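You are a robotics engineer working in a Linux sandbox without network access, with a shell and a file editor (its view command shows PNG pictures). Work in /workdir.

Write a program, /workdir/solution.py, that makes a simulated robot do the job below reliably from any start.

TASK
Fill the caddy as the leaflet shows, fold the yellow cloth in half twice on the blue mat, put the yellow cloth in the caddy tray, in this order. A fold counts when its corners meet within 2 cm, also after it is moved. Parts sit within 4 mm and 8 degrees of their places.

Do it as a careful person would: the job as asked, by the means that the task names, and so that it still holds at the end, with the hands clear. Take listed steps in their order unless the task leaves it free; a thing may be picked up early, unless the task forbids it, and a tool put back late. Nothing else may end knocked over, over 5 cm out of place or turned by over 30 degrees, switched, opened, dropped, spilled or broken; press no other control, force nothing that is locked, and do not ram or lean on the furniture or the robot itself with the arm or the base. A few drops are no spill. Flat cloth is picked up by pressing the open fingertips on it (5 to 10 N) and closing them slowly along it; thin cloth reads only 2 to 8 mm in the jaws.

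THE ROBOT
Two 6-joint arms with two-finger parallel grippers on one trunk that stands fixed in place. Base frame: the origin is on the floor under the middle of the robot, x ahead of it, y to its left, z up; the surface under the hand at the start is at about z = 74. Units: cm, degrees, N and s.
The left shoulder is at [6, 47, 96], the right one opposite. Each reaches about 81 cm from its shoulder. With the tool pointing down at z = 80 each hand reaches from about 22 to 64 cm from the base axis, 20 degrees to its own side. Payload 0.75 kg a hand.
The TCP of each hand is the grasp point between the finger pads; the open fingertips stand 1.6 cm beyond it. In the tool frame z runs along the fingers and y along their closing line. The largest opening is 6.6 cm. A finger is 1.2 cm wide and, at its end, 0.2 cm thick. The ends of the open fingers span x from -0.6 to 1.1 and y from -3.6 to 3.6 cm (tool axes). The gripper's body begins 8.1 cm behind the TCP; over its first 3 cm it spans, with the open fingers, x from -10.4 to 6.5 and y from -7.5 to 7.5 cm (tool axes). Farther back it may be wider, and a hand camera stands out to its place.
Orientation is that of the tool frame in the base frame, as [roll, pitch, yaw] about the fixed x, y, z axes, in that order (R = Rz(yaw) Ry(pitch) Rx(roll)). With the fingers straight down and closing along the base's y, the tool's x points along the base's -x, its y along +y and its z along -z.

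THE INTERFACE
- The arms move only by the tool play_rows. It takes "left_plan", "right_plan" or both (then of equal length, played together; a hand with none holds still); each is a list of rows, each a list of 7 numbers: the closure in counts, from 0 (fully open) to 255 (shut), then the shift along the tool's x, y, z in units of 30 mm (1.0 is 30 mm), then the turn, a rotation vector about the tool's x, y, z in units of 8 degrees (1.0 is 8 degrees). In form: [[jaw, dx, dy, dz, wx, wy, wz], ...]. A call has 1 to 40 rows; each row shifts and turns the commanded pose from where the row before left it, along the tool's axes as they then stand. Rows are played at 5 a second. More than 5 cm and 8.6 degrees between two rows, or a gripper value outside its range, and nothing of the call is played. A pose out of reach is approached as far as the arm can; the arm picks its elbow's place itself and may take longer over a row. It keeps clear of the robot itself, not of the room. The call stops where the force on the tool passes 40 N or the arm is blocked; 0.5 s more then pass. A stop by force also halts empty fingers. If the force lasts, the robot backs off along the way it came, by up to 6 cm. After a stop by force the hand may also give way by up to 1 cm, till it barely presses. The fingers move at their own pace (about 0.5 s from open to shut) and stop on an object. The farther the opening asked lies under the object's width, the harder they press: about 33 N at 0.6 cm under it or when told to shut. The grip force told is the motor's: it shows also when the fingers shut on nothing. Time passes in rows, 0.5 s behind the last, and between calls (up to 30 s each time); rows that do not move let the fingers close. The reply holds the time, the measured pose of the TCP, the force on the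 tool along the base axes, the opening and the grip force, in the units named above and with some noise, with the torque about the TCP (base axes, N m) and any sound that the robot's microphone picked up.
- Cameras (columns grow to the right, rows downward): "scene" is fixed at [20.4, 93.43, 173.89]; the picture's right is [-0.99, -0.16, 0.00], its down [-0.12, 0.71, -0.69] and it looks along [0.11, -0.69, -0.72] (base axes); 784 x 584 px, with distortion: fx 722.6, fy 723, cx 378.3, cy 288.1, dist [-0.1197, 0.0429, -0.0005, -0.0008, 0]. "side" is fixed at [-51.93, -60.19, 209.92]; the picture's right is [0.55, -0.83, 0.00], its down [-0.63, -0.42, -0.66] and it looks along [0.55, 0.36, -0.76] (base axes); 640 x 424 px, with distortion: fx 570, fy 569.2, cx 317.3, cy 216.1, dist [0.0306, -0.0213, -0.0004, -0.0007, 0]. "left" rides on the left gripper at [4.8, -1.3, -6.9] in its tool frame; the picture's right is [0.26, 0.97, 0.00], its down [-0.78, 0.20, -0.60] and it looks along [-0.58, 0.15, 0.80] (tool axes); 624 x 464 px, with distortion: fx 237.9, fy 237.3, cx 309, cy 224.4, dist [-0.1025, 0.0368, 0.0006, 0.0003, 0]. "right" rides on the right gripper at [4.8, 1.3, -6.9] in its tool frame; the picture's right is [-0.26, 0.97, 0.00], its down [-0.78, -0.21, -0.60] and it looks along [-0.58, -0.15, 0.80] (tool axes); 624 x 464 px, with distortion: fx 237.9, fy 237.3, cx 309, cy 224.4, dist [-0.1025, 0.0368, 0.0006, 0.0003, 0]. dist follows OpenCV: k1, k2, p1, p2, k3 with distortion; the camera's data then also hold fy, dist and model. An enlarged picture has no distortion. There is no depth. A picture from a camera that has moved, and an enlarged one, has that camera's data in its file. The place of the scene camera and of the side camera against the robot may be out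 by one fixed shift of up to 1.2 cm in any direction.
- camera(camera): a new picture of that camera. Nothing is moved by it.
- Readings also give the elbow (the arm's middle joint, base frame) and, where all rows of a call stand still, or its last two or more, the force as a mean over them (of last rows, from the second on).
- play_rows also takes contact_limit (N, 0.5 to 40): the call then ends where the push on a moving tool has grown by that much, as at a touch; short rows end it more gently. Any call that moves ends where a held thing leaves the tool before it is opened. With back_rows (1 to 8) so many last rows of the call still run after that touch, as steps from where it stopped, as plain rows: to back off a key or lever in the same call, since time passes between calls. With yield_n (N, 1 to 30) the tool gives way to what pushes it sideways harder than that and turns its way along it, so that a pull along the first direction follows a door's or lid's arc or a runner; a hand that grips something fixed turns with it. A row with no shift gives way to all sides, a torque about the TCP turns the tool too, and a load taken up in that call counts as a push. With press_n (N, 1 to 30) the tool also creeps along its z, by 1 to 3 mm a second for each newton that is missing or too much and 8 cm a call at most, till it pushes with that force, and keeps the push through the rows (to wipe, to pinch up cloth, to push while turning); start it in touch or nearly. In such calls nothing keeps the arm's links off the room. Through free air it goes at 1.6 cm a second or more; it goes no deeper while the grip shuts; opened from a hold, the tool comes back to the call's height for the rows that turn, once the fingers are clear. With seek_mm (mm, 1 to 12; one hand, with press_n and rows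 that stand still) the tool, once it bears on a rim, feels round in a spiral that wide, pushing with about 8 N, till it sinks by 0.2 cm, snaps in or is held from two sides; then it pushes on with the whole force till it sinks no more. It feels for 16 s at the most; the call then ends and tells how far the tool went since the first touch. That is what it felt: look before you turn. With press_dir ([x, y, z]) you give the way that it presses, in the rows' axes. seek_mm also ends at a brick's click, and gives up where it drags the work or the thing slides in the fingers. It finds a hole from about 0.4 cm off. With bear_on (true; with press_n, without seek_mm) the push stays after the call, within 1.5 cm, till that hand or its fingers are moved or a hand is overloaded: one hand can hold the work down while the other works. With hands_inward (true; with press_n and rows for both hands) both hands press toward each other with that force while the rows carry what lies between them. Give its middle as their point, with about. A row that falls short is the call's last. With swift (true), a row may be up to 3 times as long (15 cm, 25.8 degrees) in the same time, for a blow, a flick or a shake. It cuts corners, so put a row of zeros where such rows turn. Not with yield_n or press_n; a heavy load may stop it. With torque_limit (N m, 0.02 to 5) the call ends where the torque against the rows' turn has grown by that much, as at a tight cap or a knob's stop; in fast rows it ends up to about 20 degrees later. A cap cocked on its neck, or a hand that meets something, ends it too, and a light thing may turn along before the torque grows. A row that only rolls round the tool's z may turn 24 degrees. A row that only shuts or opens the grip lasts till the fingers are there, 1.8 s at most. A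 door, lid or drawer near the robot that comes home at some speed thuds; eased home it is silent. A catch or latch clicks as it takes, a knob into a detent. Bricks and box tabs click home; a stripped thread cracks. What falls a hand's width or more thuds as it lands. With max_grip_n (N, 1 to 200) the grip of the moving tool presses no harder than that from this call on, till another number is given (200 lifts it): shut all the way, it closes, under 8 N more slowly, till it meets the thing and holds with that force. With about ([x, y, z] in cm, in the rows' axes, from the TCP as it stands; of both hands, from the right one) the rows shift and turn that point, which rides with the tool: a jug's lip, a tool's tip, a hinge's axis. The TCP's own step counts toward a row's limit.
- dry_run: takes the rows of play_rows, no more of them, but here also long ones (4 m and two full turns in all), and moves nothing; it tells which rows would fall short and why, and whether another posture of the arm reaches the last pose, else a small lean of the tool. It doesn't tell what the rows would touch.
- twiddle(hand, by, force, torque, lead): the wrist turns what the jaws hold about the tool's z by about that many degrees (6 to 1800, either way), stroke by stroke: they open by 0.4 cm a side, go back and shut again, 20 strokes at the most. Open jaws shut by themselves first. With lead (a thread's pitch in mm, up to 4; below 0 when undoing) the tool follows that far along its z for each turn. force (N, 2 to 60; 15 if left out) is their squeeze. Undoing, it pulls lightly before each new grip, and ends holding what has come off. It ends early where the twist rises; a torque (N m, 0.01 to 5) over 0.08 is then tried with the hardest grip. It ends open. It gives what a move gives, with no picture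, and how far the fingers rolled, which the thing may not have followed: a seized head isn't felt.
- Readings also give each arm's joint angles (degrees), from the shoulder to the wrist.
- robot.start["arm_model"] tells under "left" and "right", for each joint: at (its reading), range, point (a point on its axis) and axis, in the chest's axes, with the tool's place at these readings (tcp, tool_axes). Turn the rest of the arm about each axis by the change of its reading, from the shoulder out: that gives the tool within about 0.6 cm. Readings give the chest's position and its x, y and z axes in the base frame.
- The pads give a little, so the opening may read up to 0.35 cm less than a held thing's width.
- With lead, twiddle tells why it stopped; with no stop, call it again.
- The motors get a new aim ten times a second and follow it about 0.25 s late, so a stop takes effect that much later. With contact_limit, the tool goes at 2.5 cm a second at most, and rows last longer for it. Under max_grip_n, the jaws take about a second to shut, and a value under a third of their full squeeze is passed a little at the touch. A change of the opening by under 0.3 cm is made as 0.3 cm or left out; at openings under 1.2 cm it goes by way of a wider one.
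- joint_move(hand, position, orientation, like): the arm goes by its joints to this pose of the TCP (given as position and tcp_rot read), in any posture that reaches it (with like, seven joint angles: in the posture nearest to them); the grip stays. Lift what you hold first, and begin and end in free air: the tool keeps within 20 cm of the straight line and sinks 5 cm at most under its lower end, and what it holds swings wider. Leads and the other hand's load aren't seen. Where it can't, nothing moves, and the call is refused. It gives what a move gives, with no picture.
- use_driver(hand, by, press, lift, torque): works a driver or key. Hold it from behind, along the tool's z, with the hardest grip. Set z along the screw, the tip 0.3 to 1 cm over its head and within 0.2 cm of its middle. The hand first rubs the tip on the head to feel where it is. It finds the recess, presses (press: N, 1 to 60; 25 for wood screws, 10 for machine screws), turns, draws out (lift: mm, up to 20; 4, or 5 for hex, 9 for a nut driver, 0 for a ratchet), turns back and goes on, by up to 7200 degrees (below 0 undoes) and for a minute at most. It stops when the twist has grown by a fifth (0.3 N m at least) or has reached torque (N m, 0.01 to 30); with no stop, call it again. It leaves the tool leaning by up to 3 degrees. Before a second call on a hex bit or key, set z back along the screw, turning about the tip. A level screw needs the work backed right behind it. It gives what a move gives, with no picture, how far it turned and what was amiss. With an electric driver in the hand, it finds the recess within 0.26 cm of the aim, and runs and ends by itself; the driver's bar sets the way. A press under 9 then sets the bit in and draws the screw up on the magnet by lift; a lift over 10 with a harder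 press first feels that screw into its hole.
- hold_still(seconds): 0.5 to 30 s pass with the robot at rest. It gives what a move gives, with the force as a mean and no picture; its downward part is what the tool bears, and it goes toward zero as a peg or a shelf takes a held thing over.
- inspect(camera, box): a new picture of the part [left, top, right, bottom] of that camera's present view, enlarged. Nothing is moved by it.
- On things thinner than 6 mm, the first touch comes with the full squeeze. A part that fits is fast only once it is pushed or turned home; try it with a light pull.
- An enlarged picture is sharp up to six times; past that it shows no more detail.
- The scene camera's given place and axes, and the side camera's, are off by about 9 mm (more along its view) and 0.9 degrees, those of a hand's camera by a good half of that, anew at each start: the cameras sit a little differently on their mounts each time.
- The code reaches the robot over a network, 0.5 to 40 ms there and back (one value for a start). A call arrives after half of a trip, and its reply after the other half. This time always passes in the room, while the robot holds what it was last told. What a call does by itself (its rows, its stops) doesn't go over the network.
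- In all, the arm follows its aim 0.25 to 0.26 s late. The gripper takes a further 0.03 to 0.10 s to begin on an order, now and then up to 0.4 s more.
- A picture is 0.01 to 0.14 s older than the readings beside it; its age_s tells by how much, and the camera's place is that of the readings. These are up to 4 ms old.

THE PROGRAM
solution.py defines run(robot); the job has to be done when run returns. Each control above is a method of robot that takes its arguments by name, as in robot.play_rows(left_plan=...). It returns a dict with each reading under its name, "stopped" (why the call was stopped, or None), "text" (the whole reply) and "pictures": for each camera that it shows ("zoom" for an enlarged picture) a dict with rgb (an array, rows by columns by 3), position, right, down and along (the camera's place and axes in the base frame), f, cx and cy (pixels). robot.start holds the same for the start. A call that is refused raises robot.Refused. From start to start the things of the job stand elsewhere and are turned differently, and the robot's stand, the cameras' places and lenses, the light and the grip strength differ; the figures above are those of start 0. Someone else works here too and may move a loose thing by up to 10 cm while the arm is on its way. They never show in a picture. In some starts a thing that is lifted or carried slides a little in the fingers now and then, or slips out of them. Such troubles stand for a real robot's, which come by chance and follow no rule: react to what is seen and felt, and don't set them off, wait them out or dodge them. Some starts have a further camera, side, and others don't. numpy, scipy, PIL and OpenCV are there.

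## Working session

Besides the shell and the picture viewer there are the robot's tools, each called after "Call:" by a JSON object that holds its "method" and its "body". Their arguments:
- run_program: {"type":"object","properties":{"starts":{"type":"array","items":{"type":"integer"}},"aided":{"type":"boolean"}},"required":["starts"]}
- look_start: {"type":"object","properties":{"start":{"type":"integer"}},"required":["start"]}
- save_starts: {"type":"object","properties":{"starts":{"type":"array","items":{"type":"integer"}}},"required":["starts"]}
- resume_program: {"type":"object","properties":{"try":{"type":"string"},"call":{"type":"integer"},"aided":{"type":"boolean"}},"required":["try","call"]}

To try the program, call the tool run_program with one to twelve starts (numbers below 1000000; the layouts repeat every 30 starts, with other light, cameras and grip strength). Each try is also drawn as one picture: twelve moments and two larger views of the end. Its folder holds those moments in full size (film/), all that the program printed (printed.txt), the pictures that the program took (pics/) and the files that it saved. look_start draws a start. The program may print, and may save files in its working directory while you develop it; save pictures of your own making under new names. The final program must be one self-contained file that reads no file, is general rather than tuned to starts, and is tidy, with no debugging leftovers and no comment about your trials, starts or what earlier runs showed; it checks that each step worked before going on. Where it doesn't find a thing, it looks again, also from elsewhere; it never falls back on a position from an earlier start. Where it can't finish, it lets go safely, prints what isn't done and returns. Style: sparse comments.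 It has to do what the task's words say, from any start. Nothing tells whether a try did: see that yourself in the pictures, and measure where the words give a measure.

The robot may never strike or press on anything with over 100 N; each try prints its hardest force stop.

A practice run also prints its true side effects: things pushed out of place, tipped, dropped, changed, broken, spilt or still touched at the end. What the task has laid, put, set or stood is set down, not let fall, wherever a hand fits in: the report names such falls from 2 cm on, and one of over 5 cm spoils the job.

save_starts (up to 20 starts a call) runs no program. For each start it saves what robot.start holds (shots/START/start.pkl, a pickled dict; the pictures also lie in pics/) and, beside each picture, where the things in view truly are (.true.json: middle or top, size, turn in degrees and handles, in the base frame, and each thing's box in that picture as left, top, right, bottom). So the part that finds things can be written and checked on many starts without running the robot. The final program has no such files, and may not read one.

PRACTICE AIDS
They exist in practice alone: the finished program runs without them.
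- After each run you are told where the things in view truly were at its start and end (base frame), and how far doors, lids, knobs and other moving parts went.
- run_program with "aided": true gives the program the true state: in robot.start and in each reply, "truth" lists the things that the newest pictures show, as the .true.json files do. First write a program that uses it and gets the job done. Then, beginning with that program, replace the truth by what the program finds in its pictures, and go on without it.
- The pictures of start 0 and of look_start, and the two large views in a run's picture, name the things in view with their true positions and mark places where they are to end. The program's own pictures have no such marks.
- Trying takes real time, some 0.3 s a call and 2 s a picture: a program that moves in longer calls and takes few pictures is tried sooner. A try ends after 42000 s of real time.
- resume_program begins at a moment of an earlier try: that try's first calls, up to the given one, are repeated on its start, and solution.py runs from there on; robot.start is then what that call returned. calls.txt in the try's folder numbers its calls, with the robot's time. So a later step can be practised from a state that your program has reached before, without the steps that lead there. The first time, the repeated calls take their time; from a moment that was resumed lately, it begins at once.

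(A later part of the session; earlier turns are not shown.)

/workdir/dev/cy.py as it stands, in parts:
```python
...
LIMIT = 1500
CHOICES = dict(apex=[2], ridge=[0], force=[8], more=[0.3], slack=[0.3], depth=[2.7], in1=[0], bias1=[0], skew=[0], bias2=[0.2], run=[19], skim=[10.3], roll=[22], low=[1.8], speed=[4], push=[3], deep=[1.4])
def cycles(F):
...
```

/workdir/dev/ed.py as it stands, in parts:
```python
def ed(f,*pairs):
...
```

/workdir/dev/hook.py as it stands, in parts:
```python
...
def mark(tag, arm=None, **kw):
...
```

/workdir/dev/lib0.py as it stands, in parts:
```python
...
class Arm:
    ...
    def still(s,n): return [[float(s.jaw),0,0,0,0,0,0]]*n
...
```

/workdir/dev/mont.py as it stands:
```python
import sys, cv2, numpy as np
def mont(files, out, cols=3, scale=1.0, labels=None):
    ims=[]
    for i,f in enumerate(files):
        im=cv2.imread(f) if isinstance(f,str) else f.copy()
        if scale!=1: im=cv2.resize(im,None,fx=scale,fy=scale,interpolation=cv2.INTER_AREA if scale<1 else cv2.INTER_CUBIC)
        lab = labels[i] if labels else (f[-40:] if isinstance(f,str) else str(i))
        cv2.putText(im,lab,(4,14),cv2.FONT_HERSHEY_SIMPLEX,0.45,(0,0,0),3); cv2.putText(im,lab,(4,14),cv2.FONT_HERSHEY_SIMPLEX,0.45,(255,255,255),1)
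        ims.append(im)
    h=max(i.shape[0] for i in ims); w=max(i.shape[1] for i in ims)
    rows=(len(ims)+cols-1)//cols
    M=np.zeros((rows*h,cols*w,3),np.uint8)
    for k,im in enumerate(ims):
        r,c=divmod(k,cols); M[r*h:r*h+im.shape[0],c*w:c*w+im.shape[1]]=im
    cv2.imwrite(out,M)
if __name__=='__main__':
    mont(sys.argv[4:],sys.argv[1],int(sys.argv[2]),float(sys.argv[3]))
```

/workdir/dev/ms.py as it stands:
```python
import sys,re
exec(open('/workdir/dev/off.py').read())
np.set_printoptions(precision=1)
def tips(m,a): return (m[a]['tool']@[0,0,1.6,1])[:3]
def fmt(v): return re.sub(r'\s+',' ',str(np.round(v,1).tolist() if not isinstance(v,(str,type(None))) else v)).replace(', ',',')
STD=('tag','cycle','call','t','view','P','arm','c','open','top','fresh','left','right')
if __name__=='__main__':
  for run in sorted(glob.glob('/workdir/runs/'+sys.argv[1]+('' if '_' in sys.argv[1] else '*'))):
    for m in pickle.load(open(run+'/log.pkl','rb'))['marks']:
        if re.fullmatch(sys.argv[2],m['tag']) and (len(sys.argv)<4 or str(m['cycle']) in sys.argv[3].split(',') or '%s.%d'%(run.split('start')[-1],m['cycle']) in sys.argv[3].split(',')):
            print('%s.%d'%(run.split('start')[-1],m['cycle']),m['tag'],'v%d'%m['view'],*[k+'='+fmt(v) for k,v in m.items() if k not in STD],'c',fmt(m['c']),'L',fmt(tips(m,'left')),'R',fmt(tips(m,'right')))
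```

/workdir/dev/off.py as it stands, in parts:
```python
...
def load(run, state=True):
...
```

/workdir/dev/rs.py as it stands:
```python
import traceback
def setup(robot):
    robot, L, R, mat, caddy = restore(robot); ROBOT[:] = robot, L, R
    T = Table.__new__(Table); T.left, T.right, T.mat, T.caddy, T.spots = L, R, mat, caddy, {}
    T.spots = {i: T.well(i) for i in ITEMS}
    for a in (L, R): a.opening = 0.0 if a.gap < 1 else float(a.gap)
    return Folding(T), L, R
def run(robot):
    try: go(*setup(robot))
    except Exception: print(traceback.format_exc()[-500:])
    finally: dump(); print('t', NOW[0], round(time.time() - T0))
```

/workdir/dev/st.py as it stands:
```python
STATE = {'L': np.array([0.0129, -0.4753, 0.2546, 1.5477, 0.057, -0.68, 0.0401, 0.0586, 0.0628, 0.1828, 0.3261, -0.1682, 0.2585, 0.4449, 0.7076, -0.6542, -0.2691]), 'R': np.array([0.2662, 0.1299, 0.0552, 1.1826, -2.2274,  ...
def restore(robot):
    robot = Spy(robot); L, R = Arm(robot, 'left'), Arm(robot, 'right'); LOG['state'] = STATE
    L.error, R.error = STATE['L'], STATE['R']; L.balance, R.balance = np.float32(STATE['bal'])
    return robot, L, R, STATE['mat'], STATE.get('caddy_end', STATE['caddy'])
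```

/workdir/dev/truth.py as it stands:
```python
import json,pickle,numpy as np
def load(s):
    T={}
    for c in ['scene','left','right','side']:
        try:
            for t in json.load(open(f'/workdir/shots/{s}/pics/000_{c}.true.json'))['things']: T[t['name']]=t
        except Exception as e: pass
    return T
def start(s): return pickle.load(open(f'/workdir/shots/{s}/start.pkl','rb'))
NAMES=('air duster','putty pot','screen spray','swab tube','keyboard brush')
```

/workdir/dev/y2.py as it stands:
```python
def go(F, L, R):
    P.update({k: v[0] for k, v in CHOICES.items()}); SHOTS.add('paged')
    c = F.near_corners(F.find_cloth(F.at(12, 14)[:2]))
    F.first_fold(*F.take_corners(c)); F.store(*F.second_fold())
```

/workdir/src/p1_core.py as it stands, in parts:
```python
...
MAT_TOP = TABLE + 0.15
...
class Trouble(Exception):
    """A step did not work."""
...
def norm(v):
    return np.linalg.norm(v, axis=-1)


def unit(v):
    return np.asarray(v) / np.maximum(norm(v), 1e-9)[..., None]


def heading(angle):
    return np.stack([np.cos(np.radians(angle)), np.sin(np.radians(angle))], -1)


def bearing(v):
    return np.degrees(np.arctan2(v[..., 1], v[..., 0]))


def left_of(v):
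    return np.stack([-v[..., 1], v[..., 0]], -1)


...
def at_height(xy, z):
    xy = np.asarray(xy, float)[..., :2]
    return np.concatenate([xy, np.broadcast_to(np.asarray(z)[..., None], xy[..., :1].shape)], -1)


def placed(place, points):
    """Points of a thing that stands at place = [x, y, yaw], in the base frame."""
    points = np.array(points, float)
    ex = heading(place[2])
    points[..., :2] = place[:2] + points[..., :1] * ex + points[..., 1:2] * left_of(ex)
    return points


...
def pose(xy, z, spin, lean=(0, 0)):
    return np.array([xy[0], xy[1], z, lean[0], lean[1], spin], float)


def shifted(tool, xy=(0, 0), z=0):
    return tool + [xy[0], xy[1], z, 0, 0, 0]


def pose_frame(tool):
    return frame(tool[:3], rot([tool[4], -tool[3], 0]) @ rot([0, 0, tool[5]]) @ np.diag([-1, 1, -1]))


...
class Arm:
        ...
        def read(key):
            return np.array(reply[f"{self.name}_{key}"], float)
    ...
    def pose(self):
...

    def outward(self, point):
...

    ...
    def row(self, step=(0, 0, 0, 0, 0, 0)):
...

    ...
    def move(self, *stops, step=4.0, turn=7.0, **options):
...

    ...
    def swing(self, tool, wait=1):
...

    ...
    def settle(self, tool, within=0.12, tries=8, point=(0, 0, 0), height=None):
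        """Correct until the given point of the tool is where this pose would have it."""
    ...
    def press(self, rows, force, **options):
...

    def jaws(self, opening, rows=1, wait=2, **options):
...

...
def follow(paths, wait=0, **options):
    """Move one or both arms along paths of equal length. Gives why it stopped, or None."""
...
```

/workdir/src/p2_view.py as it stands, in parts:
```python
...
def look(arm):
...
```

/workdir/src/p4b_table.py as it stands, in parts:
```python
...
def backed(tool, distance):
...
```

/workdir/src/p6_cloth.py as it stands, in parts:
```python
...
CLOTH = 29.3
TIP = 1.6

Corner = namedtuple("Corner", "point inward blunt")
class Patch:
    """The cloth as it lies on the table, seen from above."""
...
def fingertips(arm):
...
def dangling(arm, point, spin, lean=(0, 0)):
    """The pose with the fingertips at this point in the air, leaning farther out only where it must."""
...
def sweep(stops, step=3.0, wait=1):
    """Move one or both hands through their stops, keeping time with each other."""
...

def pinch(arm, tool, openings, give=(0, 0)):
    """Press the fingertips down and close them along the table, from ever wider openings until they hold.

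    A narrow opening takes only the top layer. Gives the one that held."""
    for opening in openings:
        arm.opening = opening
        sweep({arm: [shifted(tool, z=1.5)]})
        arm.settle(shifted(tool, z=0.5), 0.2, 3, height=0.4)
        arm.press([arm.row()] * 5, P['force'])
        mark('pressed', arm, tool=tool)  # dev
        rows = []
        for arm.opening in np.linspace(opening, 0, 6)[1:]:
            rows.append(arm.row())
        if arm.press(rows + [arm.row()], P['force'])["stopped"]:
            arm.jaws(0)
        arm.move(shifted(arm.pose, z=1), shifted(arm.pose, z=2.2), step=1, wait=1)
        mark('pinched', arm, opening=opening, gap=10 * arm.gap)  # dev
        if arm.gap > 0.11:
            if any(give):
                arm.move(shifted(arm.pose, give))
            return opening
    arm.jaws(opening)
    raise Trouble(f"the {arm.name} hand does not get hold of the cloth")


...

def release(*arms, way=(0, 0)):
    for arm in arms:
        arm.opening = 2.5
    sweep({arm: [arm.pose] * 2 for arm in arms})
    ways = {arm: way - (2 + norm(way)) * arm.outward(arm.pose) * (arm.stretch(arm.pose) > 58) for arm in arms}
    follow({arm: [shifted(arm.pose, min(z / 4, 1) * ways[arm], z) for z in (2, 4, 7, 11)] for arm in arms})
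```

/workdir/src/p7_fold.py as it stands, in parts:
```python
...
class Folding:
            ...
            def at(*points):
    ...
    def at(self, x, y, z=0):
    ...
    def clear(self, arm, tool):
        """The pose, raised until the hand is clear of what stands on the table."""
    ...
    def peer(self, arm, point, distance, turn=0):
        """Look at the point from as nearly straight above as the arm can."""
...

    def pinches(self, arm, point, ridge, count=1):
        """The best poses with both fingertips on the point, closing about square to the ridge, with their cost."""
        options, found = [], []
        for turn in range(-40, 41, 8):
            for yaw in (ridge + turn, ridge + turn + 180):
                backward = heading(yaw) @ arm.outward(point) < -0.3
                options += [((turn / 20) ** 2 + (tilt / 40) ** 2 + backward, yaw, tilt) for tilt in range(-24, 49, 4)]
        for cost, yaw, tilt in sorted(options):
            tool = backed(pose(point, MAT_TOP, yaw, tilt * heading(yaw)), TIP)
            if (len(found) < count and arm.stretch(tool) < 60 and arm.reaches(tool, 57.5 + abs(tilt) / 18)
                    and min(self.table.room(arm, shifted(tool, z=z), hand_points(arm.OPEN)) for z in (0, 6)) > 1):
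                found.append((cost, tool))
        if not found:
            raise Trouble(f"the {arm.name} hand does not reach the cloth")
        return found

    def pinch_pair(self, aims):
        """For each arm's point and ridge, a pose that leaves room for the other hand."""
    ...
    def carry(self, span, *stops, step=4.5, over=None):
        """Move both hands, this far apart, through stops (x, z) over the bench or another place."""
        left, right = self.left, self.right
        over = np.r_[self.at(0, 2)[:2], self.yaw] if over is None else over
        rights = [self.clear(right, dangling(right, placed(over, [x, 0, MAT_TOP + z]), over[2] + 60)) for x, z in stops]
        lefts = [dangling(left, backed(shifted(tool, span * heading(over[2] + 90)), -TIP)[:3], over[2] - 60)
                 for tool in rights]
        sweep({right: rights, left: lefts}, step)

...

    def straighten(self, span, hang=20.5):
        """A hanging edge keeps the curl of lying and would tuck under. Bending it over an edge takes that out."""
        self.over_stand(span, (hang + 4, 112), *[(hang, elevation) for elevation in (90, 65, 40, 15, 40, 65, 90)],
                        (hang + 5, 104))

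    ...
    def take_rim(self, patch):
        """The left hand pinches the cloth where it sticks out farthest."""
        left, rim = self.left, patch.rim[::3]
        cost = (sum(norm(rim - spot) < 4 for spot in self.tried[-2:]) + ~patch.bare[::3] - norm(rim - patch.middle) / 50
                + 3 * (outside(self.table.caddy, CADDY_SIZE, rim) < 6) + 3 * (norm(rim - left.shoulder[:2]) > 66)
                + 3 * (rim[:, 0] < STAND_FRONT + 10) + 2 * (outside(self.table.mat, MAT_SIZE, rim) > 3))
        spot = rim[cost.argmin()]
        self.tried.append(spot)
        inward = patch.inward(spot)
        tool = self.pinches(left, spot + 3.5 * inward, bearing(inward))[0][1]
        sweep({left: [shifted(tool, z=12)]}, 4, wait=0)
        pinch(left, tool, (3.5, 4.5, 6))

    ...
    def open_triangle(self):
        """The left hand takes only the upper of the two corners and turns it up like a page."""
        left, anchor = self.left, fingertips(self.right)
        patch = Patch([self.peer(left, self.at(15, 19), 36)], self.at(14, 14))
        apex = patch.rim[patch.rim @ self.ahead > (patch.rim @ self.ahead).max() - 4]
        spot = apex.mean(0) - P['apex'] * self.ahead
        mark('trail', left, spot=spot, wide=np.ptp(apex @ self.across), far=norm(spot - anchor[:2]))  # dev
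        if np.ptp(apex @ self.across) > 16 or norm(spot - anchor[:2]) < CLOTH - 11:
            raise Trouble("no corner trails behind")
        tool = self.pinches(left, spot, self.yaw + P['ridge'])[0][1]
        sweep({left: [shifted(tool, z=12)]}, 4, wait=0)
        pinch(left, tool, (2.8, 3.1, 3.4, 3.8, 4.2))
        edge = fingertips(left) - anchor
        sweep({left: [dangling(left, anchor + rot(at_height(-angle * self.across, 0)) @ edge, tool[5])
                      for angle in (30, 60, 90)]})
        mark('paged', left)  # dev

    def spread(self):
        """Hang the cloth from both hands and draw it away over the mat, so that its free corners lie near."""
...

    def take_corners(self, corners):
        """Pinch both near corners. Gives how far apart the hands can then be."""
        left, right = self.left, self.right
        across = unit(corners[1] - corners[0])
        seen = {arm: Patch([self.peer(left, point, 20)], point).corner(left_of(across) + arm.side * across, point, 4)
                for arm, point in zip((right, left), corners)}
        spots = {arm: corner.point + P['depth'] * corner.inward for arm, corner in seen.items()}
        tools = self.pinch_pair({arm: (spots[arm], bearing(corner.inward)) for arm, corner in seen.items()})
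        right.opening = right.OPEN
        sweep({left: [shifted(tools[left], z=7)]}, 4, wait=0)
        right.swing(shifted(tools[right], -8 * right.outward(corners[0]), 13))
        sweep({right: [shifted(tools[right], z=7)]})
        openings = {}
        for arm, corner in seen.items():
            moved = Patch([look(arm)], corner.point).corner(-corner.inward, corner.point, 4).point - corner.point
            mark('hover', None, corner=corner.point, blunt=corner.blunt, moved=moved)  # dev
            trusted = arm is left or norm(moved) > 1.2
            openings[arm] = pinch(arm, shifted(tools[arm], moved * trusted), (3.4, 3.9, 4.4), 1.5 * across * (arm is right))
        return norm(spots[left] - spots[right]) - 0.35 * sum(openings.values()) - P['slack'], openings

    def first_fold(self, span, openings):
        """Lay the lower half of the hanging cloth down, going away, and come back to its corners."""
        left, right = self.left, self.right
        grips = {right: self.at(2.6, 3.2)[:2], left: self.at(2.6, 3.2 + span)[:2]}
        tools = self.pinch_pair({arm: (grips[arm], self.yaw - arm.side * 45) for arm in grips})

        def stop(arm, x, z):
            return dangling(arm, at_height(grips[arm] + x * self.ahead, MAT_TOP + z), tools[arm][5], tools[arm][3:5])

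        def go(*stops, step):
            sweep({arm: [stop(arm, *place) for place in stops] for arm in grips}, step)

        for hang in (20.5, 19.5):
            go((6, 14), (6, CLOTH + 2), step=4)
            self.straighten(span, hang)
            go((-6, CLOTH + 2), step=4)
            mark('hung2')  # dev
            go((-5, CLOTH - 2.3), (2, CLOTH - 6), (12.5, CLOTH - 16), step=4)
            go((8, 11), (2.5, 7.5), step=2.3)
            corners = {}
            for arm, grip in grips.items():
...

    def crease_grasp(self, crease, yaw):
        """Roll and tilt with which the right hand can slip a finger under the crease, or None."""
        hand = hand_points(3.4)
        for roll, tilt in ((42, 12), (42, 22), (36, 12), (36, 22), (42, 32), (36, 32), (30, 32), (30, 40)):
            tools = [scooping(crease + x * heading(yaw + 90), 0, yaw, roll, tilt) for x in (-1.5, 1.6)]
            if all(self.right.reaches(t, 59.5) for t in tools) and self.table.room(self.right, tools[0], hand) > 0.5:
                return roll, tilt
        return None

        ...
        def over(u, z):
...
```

```bash
cd /workdir; python3 dev/ms.py 047 '.*' | sed 's/ L \[.*//' | cut -c1-260;  python3 dev/tg.py 047 '(?!pinched|hover|pressed).*' 4
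```

```text
0.0 corners v1 corners=[[33.6,3.6],[38.5,32.7]] blunt=[0.8,0.1] width=29.4 area=858.4 c [[38.3,32.3,74.5],[33.8,3.7,76.3],[61.2,-2.5,75.3],[67.0,25.9,74.7]]
0.0 hover v4 corner=[34.5,4.2] blunt=1.7 moved=[-0.5,-0.7] c [[38.3,32.3,74.5],[33.8,3.7,76.3],[61.2,-2.5,75.3],[67.0,25.9,74.7]]
0.0 pressed v5 tool=[36.3,5.7,75.7,9.1,7.8,40.8] c [[38.3,32.3,74.5],[33.9,4.1,76.2],[61.2,-2.5,75.3],[67.0,25.9,74.7]]
0.0 pinched v6 opening=3.4 gap=0.0 c [[37.4,31.4,74.4],[33.8,3.2,76.3],[59.8,-3.3,75.1],[66.5,25.5,74.7]]
0.0 pressed v7 tool=[36.3,5.7,75.7,9.1,7.8,40.8] c [[37.4,31.4,74.4],[34.0,3.3,76.1],[59.8,-3.3,75.1],[66.5,25.5,74.7]]
0.0 pinched v8 opening=3.9 gap=2.2 c [[36.8,30.5,74.4],[33.1,3.0,75.2],[60.0,-3.4,75.1],[66.1,25.7,74.7]]
0.0 hover v9 corner=[38.4,32.7] blunt=0.2 moved=[-1.8,-1.5] c [[36.9,30.7,74.4],[33.3,4.5,74.8],[59.5,-3.4,75.1],[66.1,25.6,74.7]]
0.0 pressed v10 tool=[38.2,29.0,75.8,0.0,0.0,-56.7] c [[37.2,30.5,74.6],[33.3,4.5,74.9],[59.5,-3.4,75.1],[66.1,25.6,74.7]]
0.0 pinched v11 opening=3.4 gap=2.2 c [[36.3,30.5,77.4],[33.2,4.6,74.8],[59.5,-2.9,75.1],[64.7,26.4,74.7]]
0.0 hung2 v12 c [[32.4,31.2,106.7],[25.6,7.2,103.5],[26.7,3.9,80.8],[38.7,30.6,80.1]]
0.0 lower v13 corner=[33.4,2.0] blunt=0.3 c [[40.8,29.5,82.5],[33.8,5.1,80.7],[32.9,1.2,74.6],[38.8,30.1,74.3]]
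0.0 lower v14 corner=[38.8,30.3] blunt=0.1 c [[40.8,29.5,82.5],[33.8,5.1,80.7],[32.9,1.2,74.6],[38.8,30.1,74.3]]
0.0 placed v15 grips=[[35.9,5.0],[40.0,26.5]] c [[38.3,28.0,75.9],[32.4,3.2,76.3],[32.5,0.5,74.4],[38.8,29.8,74.3]]
0.0 unpinched v16 c [[38.2,28.0,75.9],[33.6,3.0,77.1],[32.2,0.4,74.7],[38.8,29.6,74.3]]
0.0 unpinched v17 c [[39.3,28.5,74.4],[33.6,2.9,77.0],[32.2,0.4,74.6],[39.3,29.5,74.3]]
0.0 strip v20 ends=[[32.0,0.9],[39.0,29.4]] yaw=-14.0 size=[15.0,30.2] area=430.9 middle=[42.2,13.7] c [[38.7,28.7,75.1],[31.6,1.4,75.6],[31.8,0.2,74.7],[38.7,28.9,74.3]]
0.0 pressed v21 tool=[42.2,13.7,76.0,0.0,0.0,-13.7] c [[38.7,28.6,75.1],[31.6,1.4,75.6],[31.8,0.3,74.6],[38.7,28.8,74.3]]
0.0 pinched v22 opening=6.6 gap=2.8 c [[37.1,25.7,75.1],[31.3,5.6,75.5],[31.4,4.4,74.6],[37.2,25.9,74.3]]
0.0 draped v23 c [[34.0,15.5,78.8],[37.1,9.5,78.7],[33.8,11.3,78.2],[34.2,14.2,78.3]]
0.0 over v25 c [[39.2,31.1,77.0],[42.4,24.6,77.0],[39.0,26.9,76.3],[39.6,29.6,76.4]]
0.0 down v26 crease=[41.6,8.1] c [[37.8,22.9,75.1],[42.6,18.0,74.3],[36.2,22.7,74.3],[37.8,22.9,74.6]]
0.0 square v27 yaw=-4.8 size=[15.2,16.0] area=217.2 crease=[42.6,7.5] lean=[42,12] c [[37.9,22.9,75.2],[42.6,18.0,74.3],[36.2,22.7,74.3],[37.8,23.0,74.6]]
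0.0 under v28 tool=[42.4,9.1,76.7,16.5,40.1,-9.4] c [[37.9,22.9,75.1],[42.6,18.1,74.3],[36.2,22.7,74.3],[37.8,23.0,74.6]]
0.0 taken v29 c [[37.5,21.9,75.2],[42.3,17.6,74.3],[35.9,22.0,74.3],[37.5,22.2,74.6]]
0.0 in v30 c [[40.5,-10.0,76.0],[42.2,-11.7,74.5],[38.5,-9.7,74.6],[40.3,-9.8,74.9]]
0.0 stored v31 c [[40.5,-10.0,76.0],[42.2,-11.7,74.5],[38.5,-9.7,74.6],[40.3,-9.7,74.9]]
16
```

View /workdir/view/a.png

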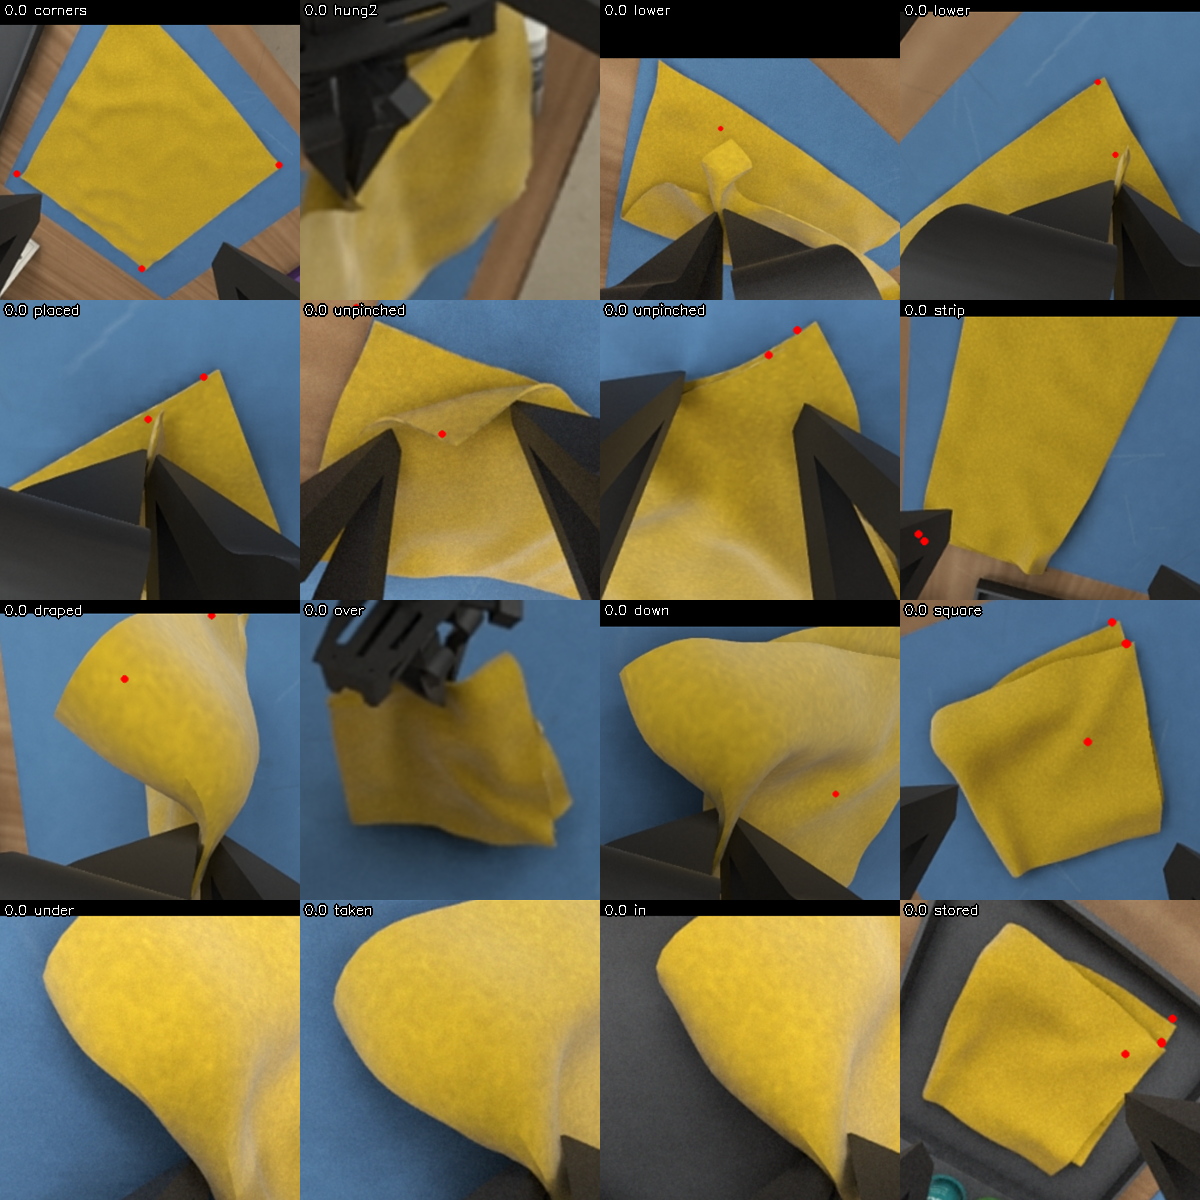

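```bash
cd /workdir; cat > dev/t7.py <<'E'
exec(open('/workdir/dev/off.py').read())
for run in sorted(sum([glob.glob('/workdir/runs/%s*'%r) for r in sys.argv[1:]],[])):
    M=pickle.load(open(run+'/log.pkl','rb'))['marks']
    for a,b in zip(M,M[1:]):
        if a['tag']=='pressed':
            n=a['arm']; T=a[n]['tool']; W=pose_frame(a['tool']); out=unit(T[:2,3]-[6,47 if n=='left' else -47]); e=Rotation.from_matrix(T[:3,:3]@W[:3,:3].T).as_rotvec(degrees=True)
            d=((T-W)@[0,0,1.6,1])[:3]; d2=((b[n]['tool']-W)@[0,0,1.6,1])[:3]
            print(run[-10:-7],n[0],'op %.1f gap %.2f roll %.1f pitcherr %.1f'%(a[n]['gap'],b[n]['gap'],np.degrees(T[2,1]),e[:2]@left_of(out)),'d',np.array([d[:2]@out,d[:2]@left_of(out),d[2]]),'F',a[n]['force'].round(0))
E
python3 dev/t7.py 041 044 045 047
```

```text
041 r op 6.6 gap 0.25 roll 0.5 pitcherr -0.6 d [0.28 0.11 0.32] F [-10. -16.  12.]
041 l op 6.5 gap 0.12 roll -0.3 pitcherr 0.5 d [-0.13 -0.02  0.1 ] F [-7.  3. 13.]
041 l op 4.0 gap 0.19 roll 0.0 pitcherr -0.4 d [ 0.2  -0.13  0.6 ] F [-14.  11.  11.]
044 l op 2.8 gap 0.22 roll -0.2 pitcherr -0.3 d [0.32 0.03 0.33] F [-11.   6.   9.]
044 r op 6.5 gap 0.25 roll -0.4 pitcherr -0.1 d [-0.08 -0.04  0.25] F [-3. -5. 11.]
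044 l op 6.5 gap 0.15 roll -0.2 pitcherr 0.1 d [-0.17 -0.11  0.09] F [-6.  1. 11.]
045 r op 2.8 gap 0.06 roll 0.3 pitcherr -0.8 d [ 0.4  -0.06  0.38] F [ -8. -14.   8.]
045 l op 2.7 gap 0.19 roll 0.3 pitcherr -0.3 d [ 0.13 -0.12  0.25] F [-2.  2. 11.]
047 r op 3.4 gap 0.00 roll 0.3 pitcherr -0.7 d [0.31 0.02 0.44] F [ -8. -13.  11.]
047 r op 3.9 gap 0.22 roll 0.1 pitcherr -1.0 d [ 0.4  -0.09  0.44] F [-5. -7. 10.]
047 l op 3.3 gap 0.22 roll 0.6 pitcherr -1.1 d [ 0.37 -0.06  0.23] F [ 3.  0. 15.]
047 l op 6.6 gap 0.28 roll -0.3 pitcherr -1.0 d [0.37 0.1  0.1 ] F [-1.  2. 14.]
```

```bash
cd /workdir
cat > /tmp/e.py <<'E'
import sys; sys.path.insert(0,'/workdir/dev')
from ed import ed
ed('src/p6_cloth.py',
"TIP = 1.6\n", "TIP = 1.6\n",
("def pinch(arm", "def release("), '''def work_jaws(arm, opening, way, force):
    """Press the fingertips down level, then open or close them along the table while the hand goes this way."""
    arm.press([arm.row()] * 5, force)
    mark('pressed', arm, tool=arm.pose)  # dev
    rows = [arm.row((0, 0, 0, -np.degrees(arm.tool[2, 1] / arm.tool[2, 2]) / 8, 0, 0)), arm.row()]
    step = np.r_[at_height(way, 0) @ arm.tool[:3, :3] / 3 / 5, 0, 0, 0]
    for arm.opening in np.linspace(arm.opening, opening, 6)[1:]:
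        rows.append(arm.row(step))
    if arm.press(rows + [arm.row()], force)["stopped"]:
        arm.jaws(opening)


def pinch(arm, tool, openings, inward=(0, 0)):
    """Pinch up cloth, from ever wider openings until it holds. A narrow one takes only the top layer.

    With inward, the pose is that of the outer finger, and the inner one stands still. Gives the opening."""
    for opening in openings:
        arm.opening, half = opening, opening / 2 * np.array(inward)
        sweep({arm: [shifted(tool, half, 1.5)]})
        arm.settle(shifted(tool, half, 0.5), 0.2, 3, height=0.4)
        work_jaws(arm, 0, half, P['force'])
        arm.move(shifted(arm.pose, z=1), shifted(arm.pose, z=2.2), step=1, wait=1)
        mark('pinched', arm, opening=opening, gap=10 * arm.gap)  # dev
        if arm.gap > 0.11:
            return opening
    arm.jaws(opening)
    raise Trouble(f"the {arm.name} hand does not get hold of the cloth")


''')
ed('src/p7_fold.py',
("    def pinches(self", "            tool = backed(pose(point, MAT_TOP"), '''    def pinches(self, arm, point, ridges, count=1):
        """The best poses with both fingertips on the point, closing about square to a ridge, with their cost."""
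        options = [((turn / 10) ** 2 + (tilt / 40) ** 2 + (heading(ridge) @ arm.outward(point) < -0.3), ridge + turn, tilt)
                   for ridge in ridges for turn in range(-40, 41, 8) for tilt in range(-44, 49, 4)]
        found = []
        for cost, yaw, tilt in sorted(options):
''',
"bearing(inward))[0][1]\n        sweep({left: [shifted(tool, z=12)]}, 4, wait=0)\n        pinch(left, tool, (3.5", "bearing(inward) + np.arange(0, 360, 90))[0][1]\n        sweep({left: [shifted(tool, z=12)]}, 4, wait=0)\n        pinch(left, tool, (3.5",
"self.pinches(left, spot, self.yaw + P['ridge'])", "self.pinches(left, spot, [self.yaw + P['ridge']])",
("        rights = [self.clear(right", "        sweep({right: rights"), '''        across = heading(over[2] + 90)
        rights = [self.clear(right, dangling(right, placed(over, [x, 0, MAT_TOP + z]), over[2] + 90, 15 * across))
                  for x, z in stops]
        lefts = [dangling(left, backed(shifted(tool, span * across), -TIP)[:3], over[2] - 90, -15 * across)
                 for tool in rights]
''',
"def straighten(self, span, hang=20.5):", "def straighten(self, span, hang=19.3):",
("    def take_corners(self", "    def crease_grasp("), '''    def take_corners(self, corners):
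        """Pinch a hem at both near corners. Gives the distance between the hands and each hem's width."""
        left, right = self.left, self.right
        across = unit(corners[1] - corners[0])
        seen = {arm: Patch([self.peer(left, point, 20)], point).corner(left_of(across) + arm.side * across, point, 4)
                for arm, point in zip((right, left), corners)}
        alongs = {arm: heading(bearing(corner.inward) - 45 * arm.side) if corner.blunt < 1.5 else -arm.side * across
                  for arm, corner in seen.items()}
        spots = {arm: seen[arm].point + P['side'] * along + P['edge'] * arm.side * left_of(along) for arm, along in alongs.items()}
        tools = self.pinch_pair({arm: (spots[arm], [bearing(along)]) for arm, along in alongs.items()})
        right.opening = right.OPEN
        sweep({left: [shifted(tools[left], z=7)]}, 4, wait=0)
        right.swing(shifted(tools[right], -8 * right.outward(corners[0]), 13))
        sweep({right: [shifted(tools[right], z=7)]})
        hems = {}
        for arm, corner in seen.items():
            moved = Patch([look(arm)], corner.point).corner(-corner.inward, corner.point, 4).point - corner.point
            mark('hover', None, corner=corner.point, blunt=corner.blunt, moved=moved)  # dev
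            trusted = arm is left or norm(moved) > 1.2
            hems[arm] = pinch(arm, shifted(tools[arm], moved * trusted), (3.4, 4.0, 4.6), heading(tools[arm][5] + 90 * arm.side))
        return min(norm(fingertips(left) - fingertips(right)), CLOTH - 2 * P['side']) - P['slack'], hems

    def first_fold(self, span, hems):
        """Lay the lower half of the hanging cloth down, going away, and come back to its corners."""
        left, right = self.left, self.right
        hem = P['edge'] + np.mean(list(hems.values()))
        hang = CLOTH - hem
        grips = {right: self.at(hem, 2)[:2], left: self.at(hem, 2 + span)[:2]}
        tools = self.pinch_pair({arm: (grips[arm], [self.yaw - arm.side * 90]) for arm in grips})

        def stop(arm, x, z):
            return dangling(arm, at_height(grips[arm] + (x - hem) * self.ahead, MAT_TOP + z), tools[arm][5], tools[arm][3:5])

        def go(*stops, step):
            sweep({arm: [stop(arm, *place) for place in stops] for arm in grips}, step)

        for bent in (6, 7):
            go((9, 14), (9, hang + 5), step=4)
            self.straighten(span - 0.5, hang - bent)
            go((-3.5, hang + 5), step=4)
            mark('hung2')  # dev
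            go((-2.4, hang + 0.7), (4.6, hang - 3), (15.1, hang - 13), step=4)
            go((10.6, hang - 15.3), (6, 7), step=2.3)
            corners = {}
            for arm, grip in grips.items():
                corners[arm] = Patch([look(arm)], grip).corner(arm.side * self.across - self.ahead, grip, 12)
                mark('lower', None, corner=corners[arm].point, blunt=corners[arm].blunt)  # dev
            edge = corners[left].point - corners[right].point
            if max(corner.blunt for corner in corners.values()) < 1.7 and abs(norm(edge) - CLOTH) < 1.5:
                break
        else:
            self.spread()
            raise Trouble("the lower half of the cloth does not lie flat")
        across, middle = unit(edge), corners[right].point + edge / 2
        grips = {arm: middle - (P['edge'] + hems[arm] + P['in1']) * left_of(across) + (arm.side * span / 2 - P['bias1']) * across for arm in grips}
        go((hem + 1, 4), (hem, 1.2), step=1.5)
        go((hem, 0.8), step=1)
        mark('placed', left, grips=np.array([grips[right], grips[left]]))  # dev
        for arm in grips:
            work_jaws(arm, hems[arm] + P['more'], hems[arm] / 2 * left_of(across), 3)
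            mark('unpinched', arm)  # dev
        follow({arm: [shifted(arm.pose, -max(z / 4 - 1, 0) * arm.outward(arm.pose), z) for z in (1.5, 4, 7, 11)] for arm in grips})

''')
ed('dev/cy.py', "ridge=[0]", "ridge=[-135]", "slack=[0.3], depth=[2.7]", "slack=[0.2], side=[1.4], edge=[0.8]")
E
python3 /tmp/e.py; dev/mk.sh dev/st.py dev/rs.py dev/cy.py dev/y2.py
```

```text
(no output)
```

Call:
{"method": "resume_program", "body": {"try": "044_start0", "call": 247, "aided": true}}

```text
start 0: the program ran to its end; ended at 555 s after 91 calls; force stops 0; side effects: none; picture: runs/048_start0/film.png
truly, at the start (base frame, cm): air duster middle [32.5, -5.3, 79.9], turned -26.0 degrees; putty pot middle [27.5, -19.3, 76.8], turned 145.0 degrees; screen spray middle [33.4, -12.1, 79.3], turned 169.0 degrees; swab tube middle [28.5, -10.8, 78.0], turned -97.0 degrees; keyboard brush middle [26.7, -27.7, 77.8], turned -112.0 degrees; yellow cloth middle [53.8, 16.8, 76.0], its own corners [[41.8, 19.5, 75.6], [45.9, 15.8, 74.3], [55.4, 5.0, 74.3], [58.7, 21.7, 77.6]], 29% lying open; blue mat top [50.5, 17.5, 74.2], turned -100.0 degrees; caddy tray top [46.5, -17.3, 74.4], turned -100.0 degrees; caddy middle [49.5, -17.8, 75.5], turned -100.0 degrees
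truly, at the end (base frame, cm): air duster middle [60.3, -11.9, 80.3], turned -81.0 degrees; putty pot middle [59.3, -17.2, 77.2], turned 153.0 degrees; screen spray middle [58.5, -22.1, 79.7], turned -127.0 degrees; swab tube middle [28.5, -10.8, 78.1], turned -97.0 degrees; keyboard brush middle [26.7, -27.7, 77.8], turned -112.0 degrees; yellow cloth middle [45.1, -17.9, 74.9], its own corners [[39.7, -10.5, 76.2], [39.0, -10.9, 74.5], [39.1, -9.6, 74.9], [39.2, -9.5, 75.3]], 27% lying open; blue mat top [50.5, 17.5, 74.2], turned -100.0 degrees; caddy tray top [45.5, -18.1, 74.4], turned -100.0 degrees; caddy middle [48.5, -18.6, 75.5], turned -100.0 degrees; leaflet middle [77.9, -18.1, 87.3], turned -106.0 degrees; fan carton middle [50.7, 51.4, 75.2], turned -93.0 degrees; white spares box right front ear middle [47.6, 60.8, 74.1], turned to -0.0 degrees (shut 90.0, open 0.0); white spares box right side middle [57.3, 59.1, 74.1], turned to 0.0 degrees (shut 90.0, open 0.0); white spares box inner wall middle [45.0, 73.7, 74.1], turned to 0.0 degrees (shut 90.0, open 0.0); white spares box wall top middle [47.5, 73.3, 74.1], turned to -0.0 degrees (shut 90.0, open 0.0)
truly, parts that move: white spares box right back ear turns from 90 (shut) to 0 (open) degrees: 0 at the start, 0 to 0 on the way, 0 at the end; white spares box right lid wing turns from 90 (shut) to 0 (open) degrees: 0 at the start, 0 to 0 on the way, 0 at the end; white spares box right side turns from 90 (shut) to 0 (open) degrees: 0 at the start, 0 to 0 on the way, 0 at the end; white spares box right front ear turns from 90 (shut) to 0 (open) degrees: -0 at the start, -0 to -0 on the way, -0 at the end; white spares box inner wall turns from 90 (shut) to 0 (open) degrees: 0 at the start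, 0 to 0 on the way, 0 at the end; white spares box wall top turns from 90 (shut) to 0 (open) degrees: -0 at the start, -0 to -0 on the way, -0 at the end; white spares box front wall turns from 90 (shut) to 0 (open) degrees: -0 at the start, -0 to -0 on the way, -0 at the end
t 554.7 351
```

```bash
cd /workdir; python3 dev/ms.py 048 '(?!pressed).*' | sed 's/ L \[.*//' | cut -c1-260;  python3 dev/tg.py 048 '(?!hover|under|taken|in|down|draped).*' 5
```

```text
0.0 corners v1 corners=[[33.5,3.7],[38.4,32.5]] blunt=[0.7,0.0] width=29.3 area=857.6 c [[38.3,32.3,74.5],[33.8,3.7,76.3],[61.2,-2.5,75.3],[67.0,25.9,74.7]]
0.0 hover v4 corner=[33.4,3.7] blunt=1.5 moved=[0.3,-0.2] c [[38.3,32.3,74.5],[33.8,3.7,76.3],[61.2,-2.5,75.3],[67.0,25.9,74.7]]
0.0 pinched v6 opening=3.4 gap=2.2 c [[37.9,31.8,74.5],[37.4,3.8,74.6],[60.8,-2.9,75.2],[67.0,25.9,74.7]]
0.0 hover v7 corner=[38.5,32.6] blunt=0.0 moved=[-0.3,-0.4] c [[37.9,31.8,74.5],[37.4,3.8,74.6],[60.8,-2.9,75.2],[67.0,25.9,74.7]]
0.0 pinched v9 opening=3.4 gap=1.5 c [[41.5,31.1,74.8],[37.4,3.8,74.6],[61.3,-2.5,75.2],[66.3,26.6,74.7]]
0.0 hung2 v10 c [[34.0,32.8,102.9],[28.4,6.3,103.6],[31.2,3.1,79.2],[37.3,32.0,79.2]]
0.0 lower v11 corner=[31.2,3.9] blunt=0.1 c [[43.3,30.8,79.6],[37.3,4.5,80.9],[30.8,3.3,74.5],[37.2,32.3,74.6]]
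0.0 lower v12 corner=[37.1,32.4] blunt=0.1 c [[43.3,30.8,79.6],[37.3,4.5,80.9],[30.8,3.3,74.5],[37.2,32.3,74.6]]
0.0 placed v13 grips=[[35.6,4.8],[40.8,29.8]] c [[40.9,31.1,74.6],[35.0,4.1,74.8],[30.2,3.7,74.5],[37.8,32.5,75.2]]
0.0 unpinched v15 c [[41.0,31.1,74.7],[32.5,4.9,74.4],[27.8,5.0,74.2],[38.0,32.8,74.7]]
0.0 unpinched v17 c [[42.0,30.7,74.4],[32.4,4.9,74.4],[27.7,5.0,74.2],[39.0,32.5,74.3]]
0.0 strip v20 ends=[[27.8,5.5],[38.8,32.9]] yaw=-21.8 size=[14.8,30.1] area=432.5 middle=[40.1,16.5] c [[41.6,30.7,74.5],[32.2,4.6,75.1],[27.5,5.1,74.4],[38.7,32.5,74.6]]
0.0 pinched v22 opening=6.6 gap=4.0 c [[40.6,28.2,74.5],[33.4,7.2,75.1],[28.8,7.6,74.4],[37.8,29.7,74.7]]
0.0 draped v23 c [[35.0,21.0,78.2],[34.9,15.9,78.8],[33.3,18.7,77.1],[34.8,21.0,77.2]]
0.0 over v25 c [[44.7,31.2,76.2],[44.5,26.2,76.8],[43.2,29.2,75.1],[44.5,31.1,75.2]]
0.0 down v26 crease=[41.6,7.1] c [[41.6,21.9,76.1],[40.7,19.1,74.3],[40.5,22.4,74.8],[40.8,22.6,75.4]]
0.0 square v27 yaw=-23.0 size=[15.1,15.4] area=217.4 crease=[41.5,6.3] lean=[42,22] c [[41.3,21.6,76.0],[40.7,19.1,74.3],[40.4,22.3,74.8],[40.8,22.6,75.4]]
0.0 under v28 tool=[41.6,8.1,76.7,37.6,27.2,-31.5] c [[41.3,21.6,76.0],[40.7,19.1,74.3],[40.4,22.3,74.8],[40.8,22.6,75.4]]
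0.0 taken v29 c [[40.6,20.6,75.9],[40.2,18.3,74.3],[39.9,21.5,74.7],[40.2,21.7,75.3]]
0.0 in v30 c [[39.8,-10.5,76.2],[39.0,-10.9,74.5],[39.1,-9.6,74.9],[39.2,-9.5,75.4]]
0.0 stored v31 c [[39.7,-10.5,76.2],[39.0,-10.9,74.5],[39.1,-9.6,74.9],[39.2,-9.5,75.3]]
19
```

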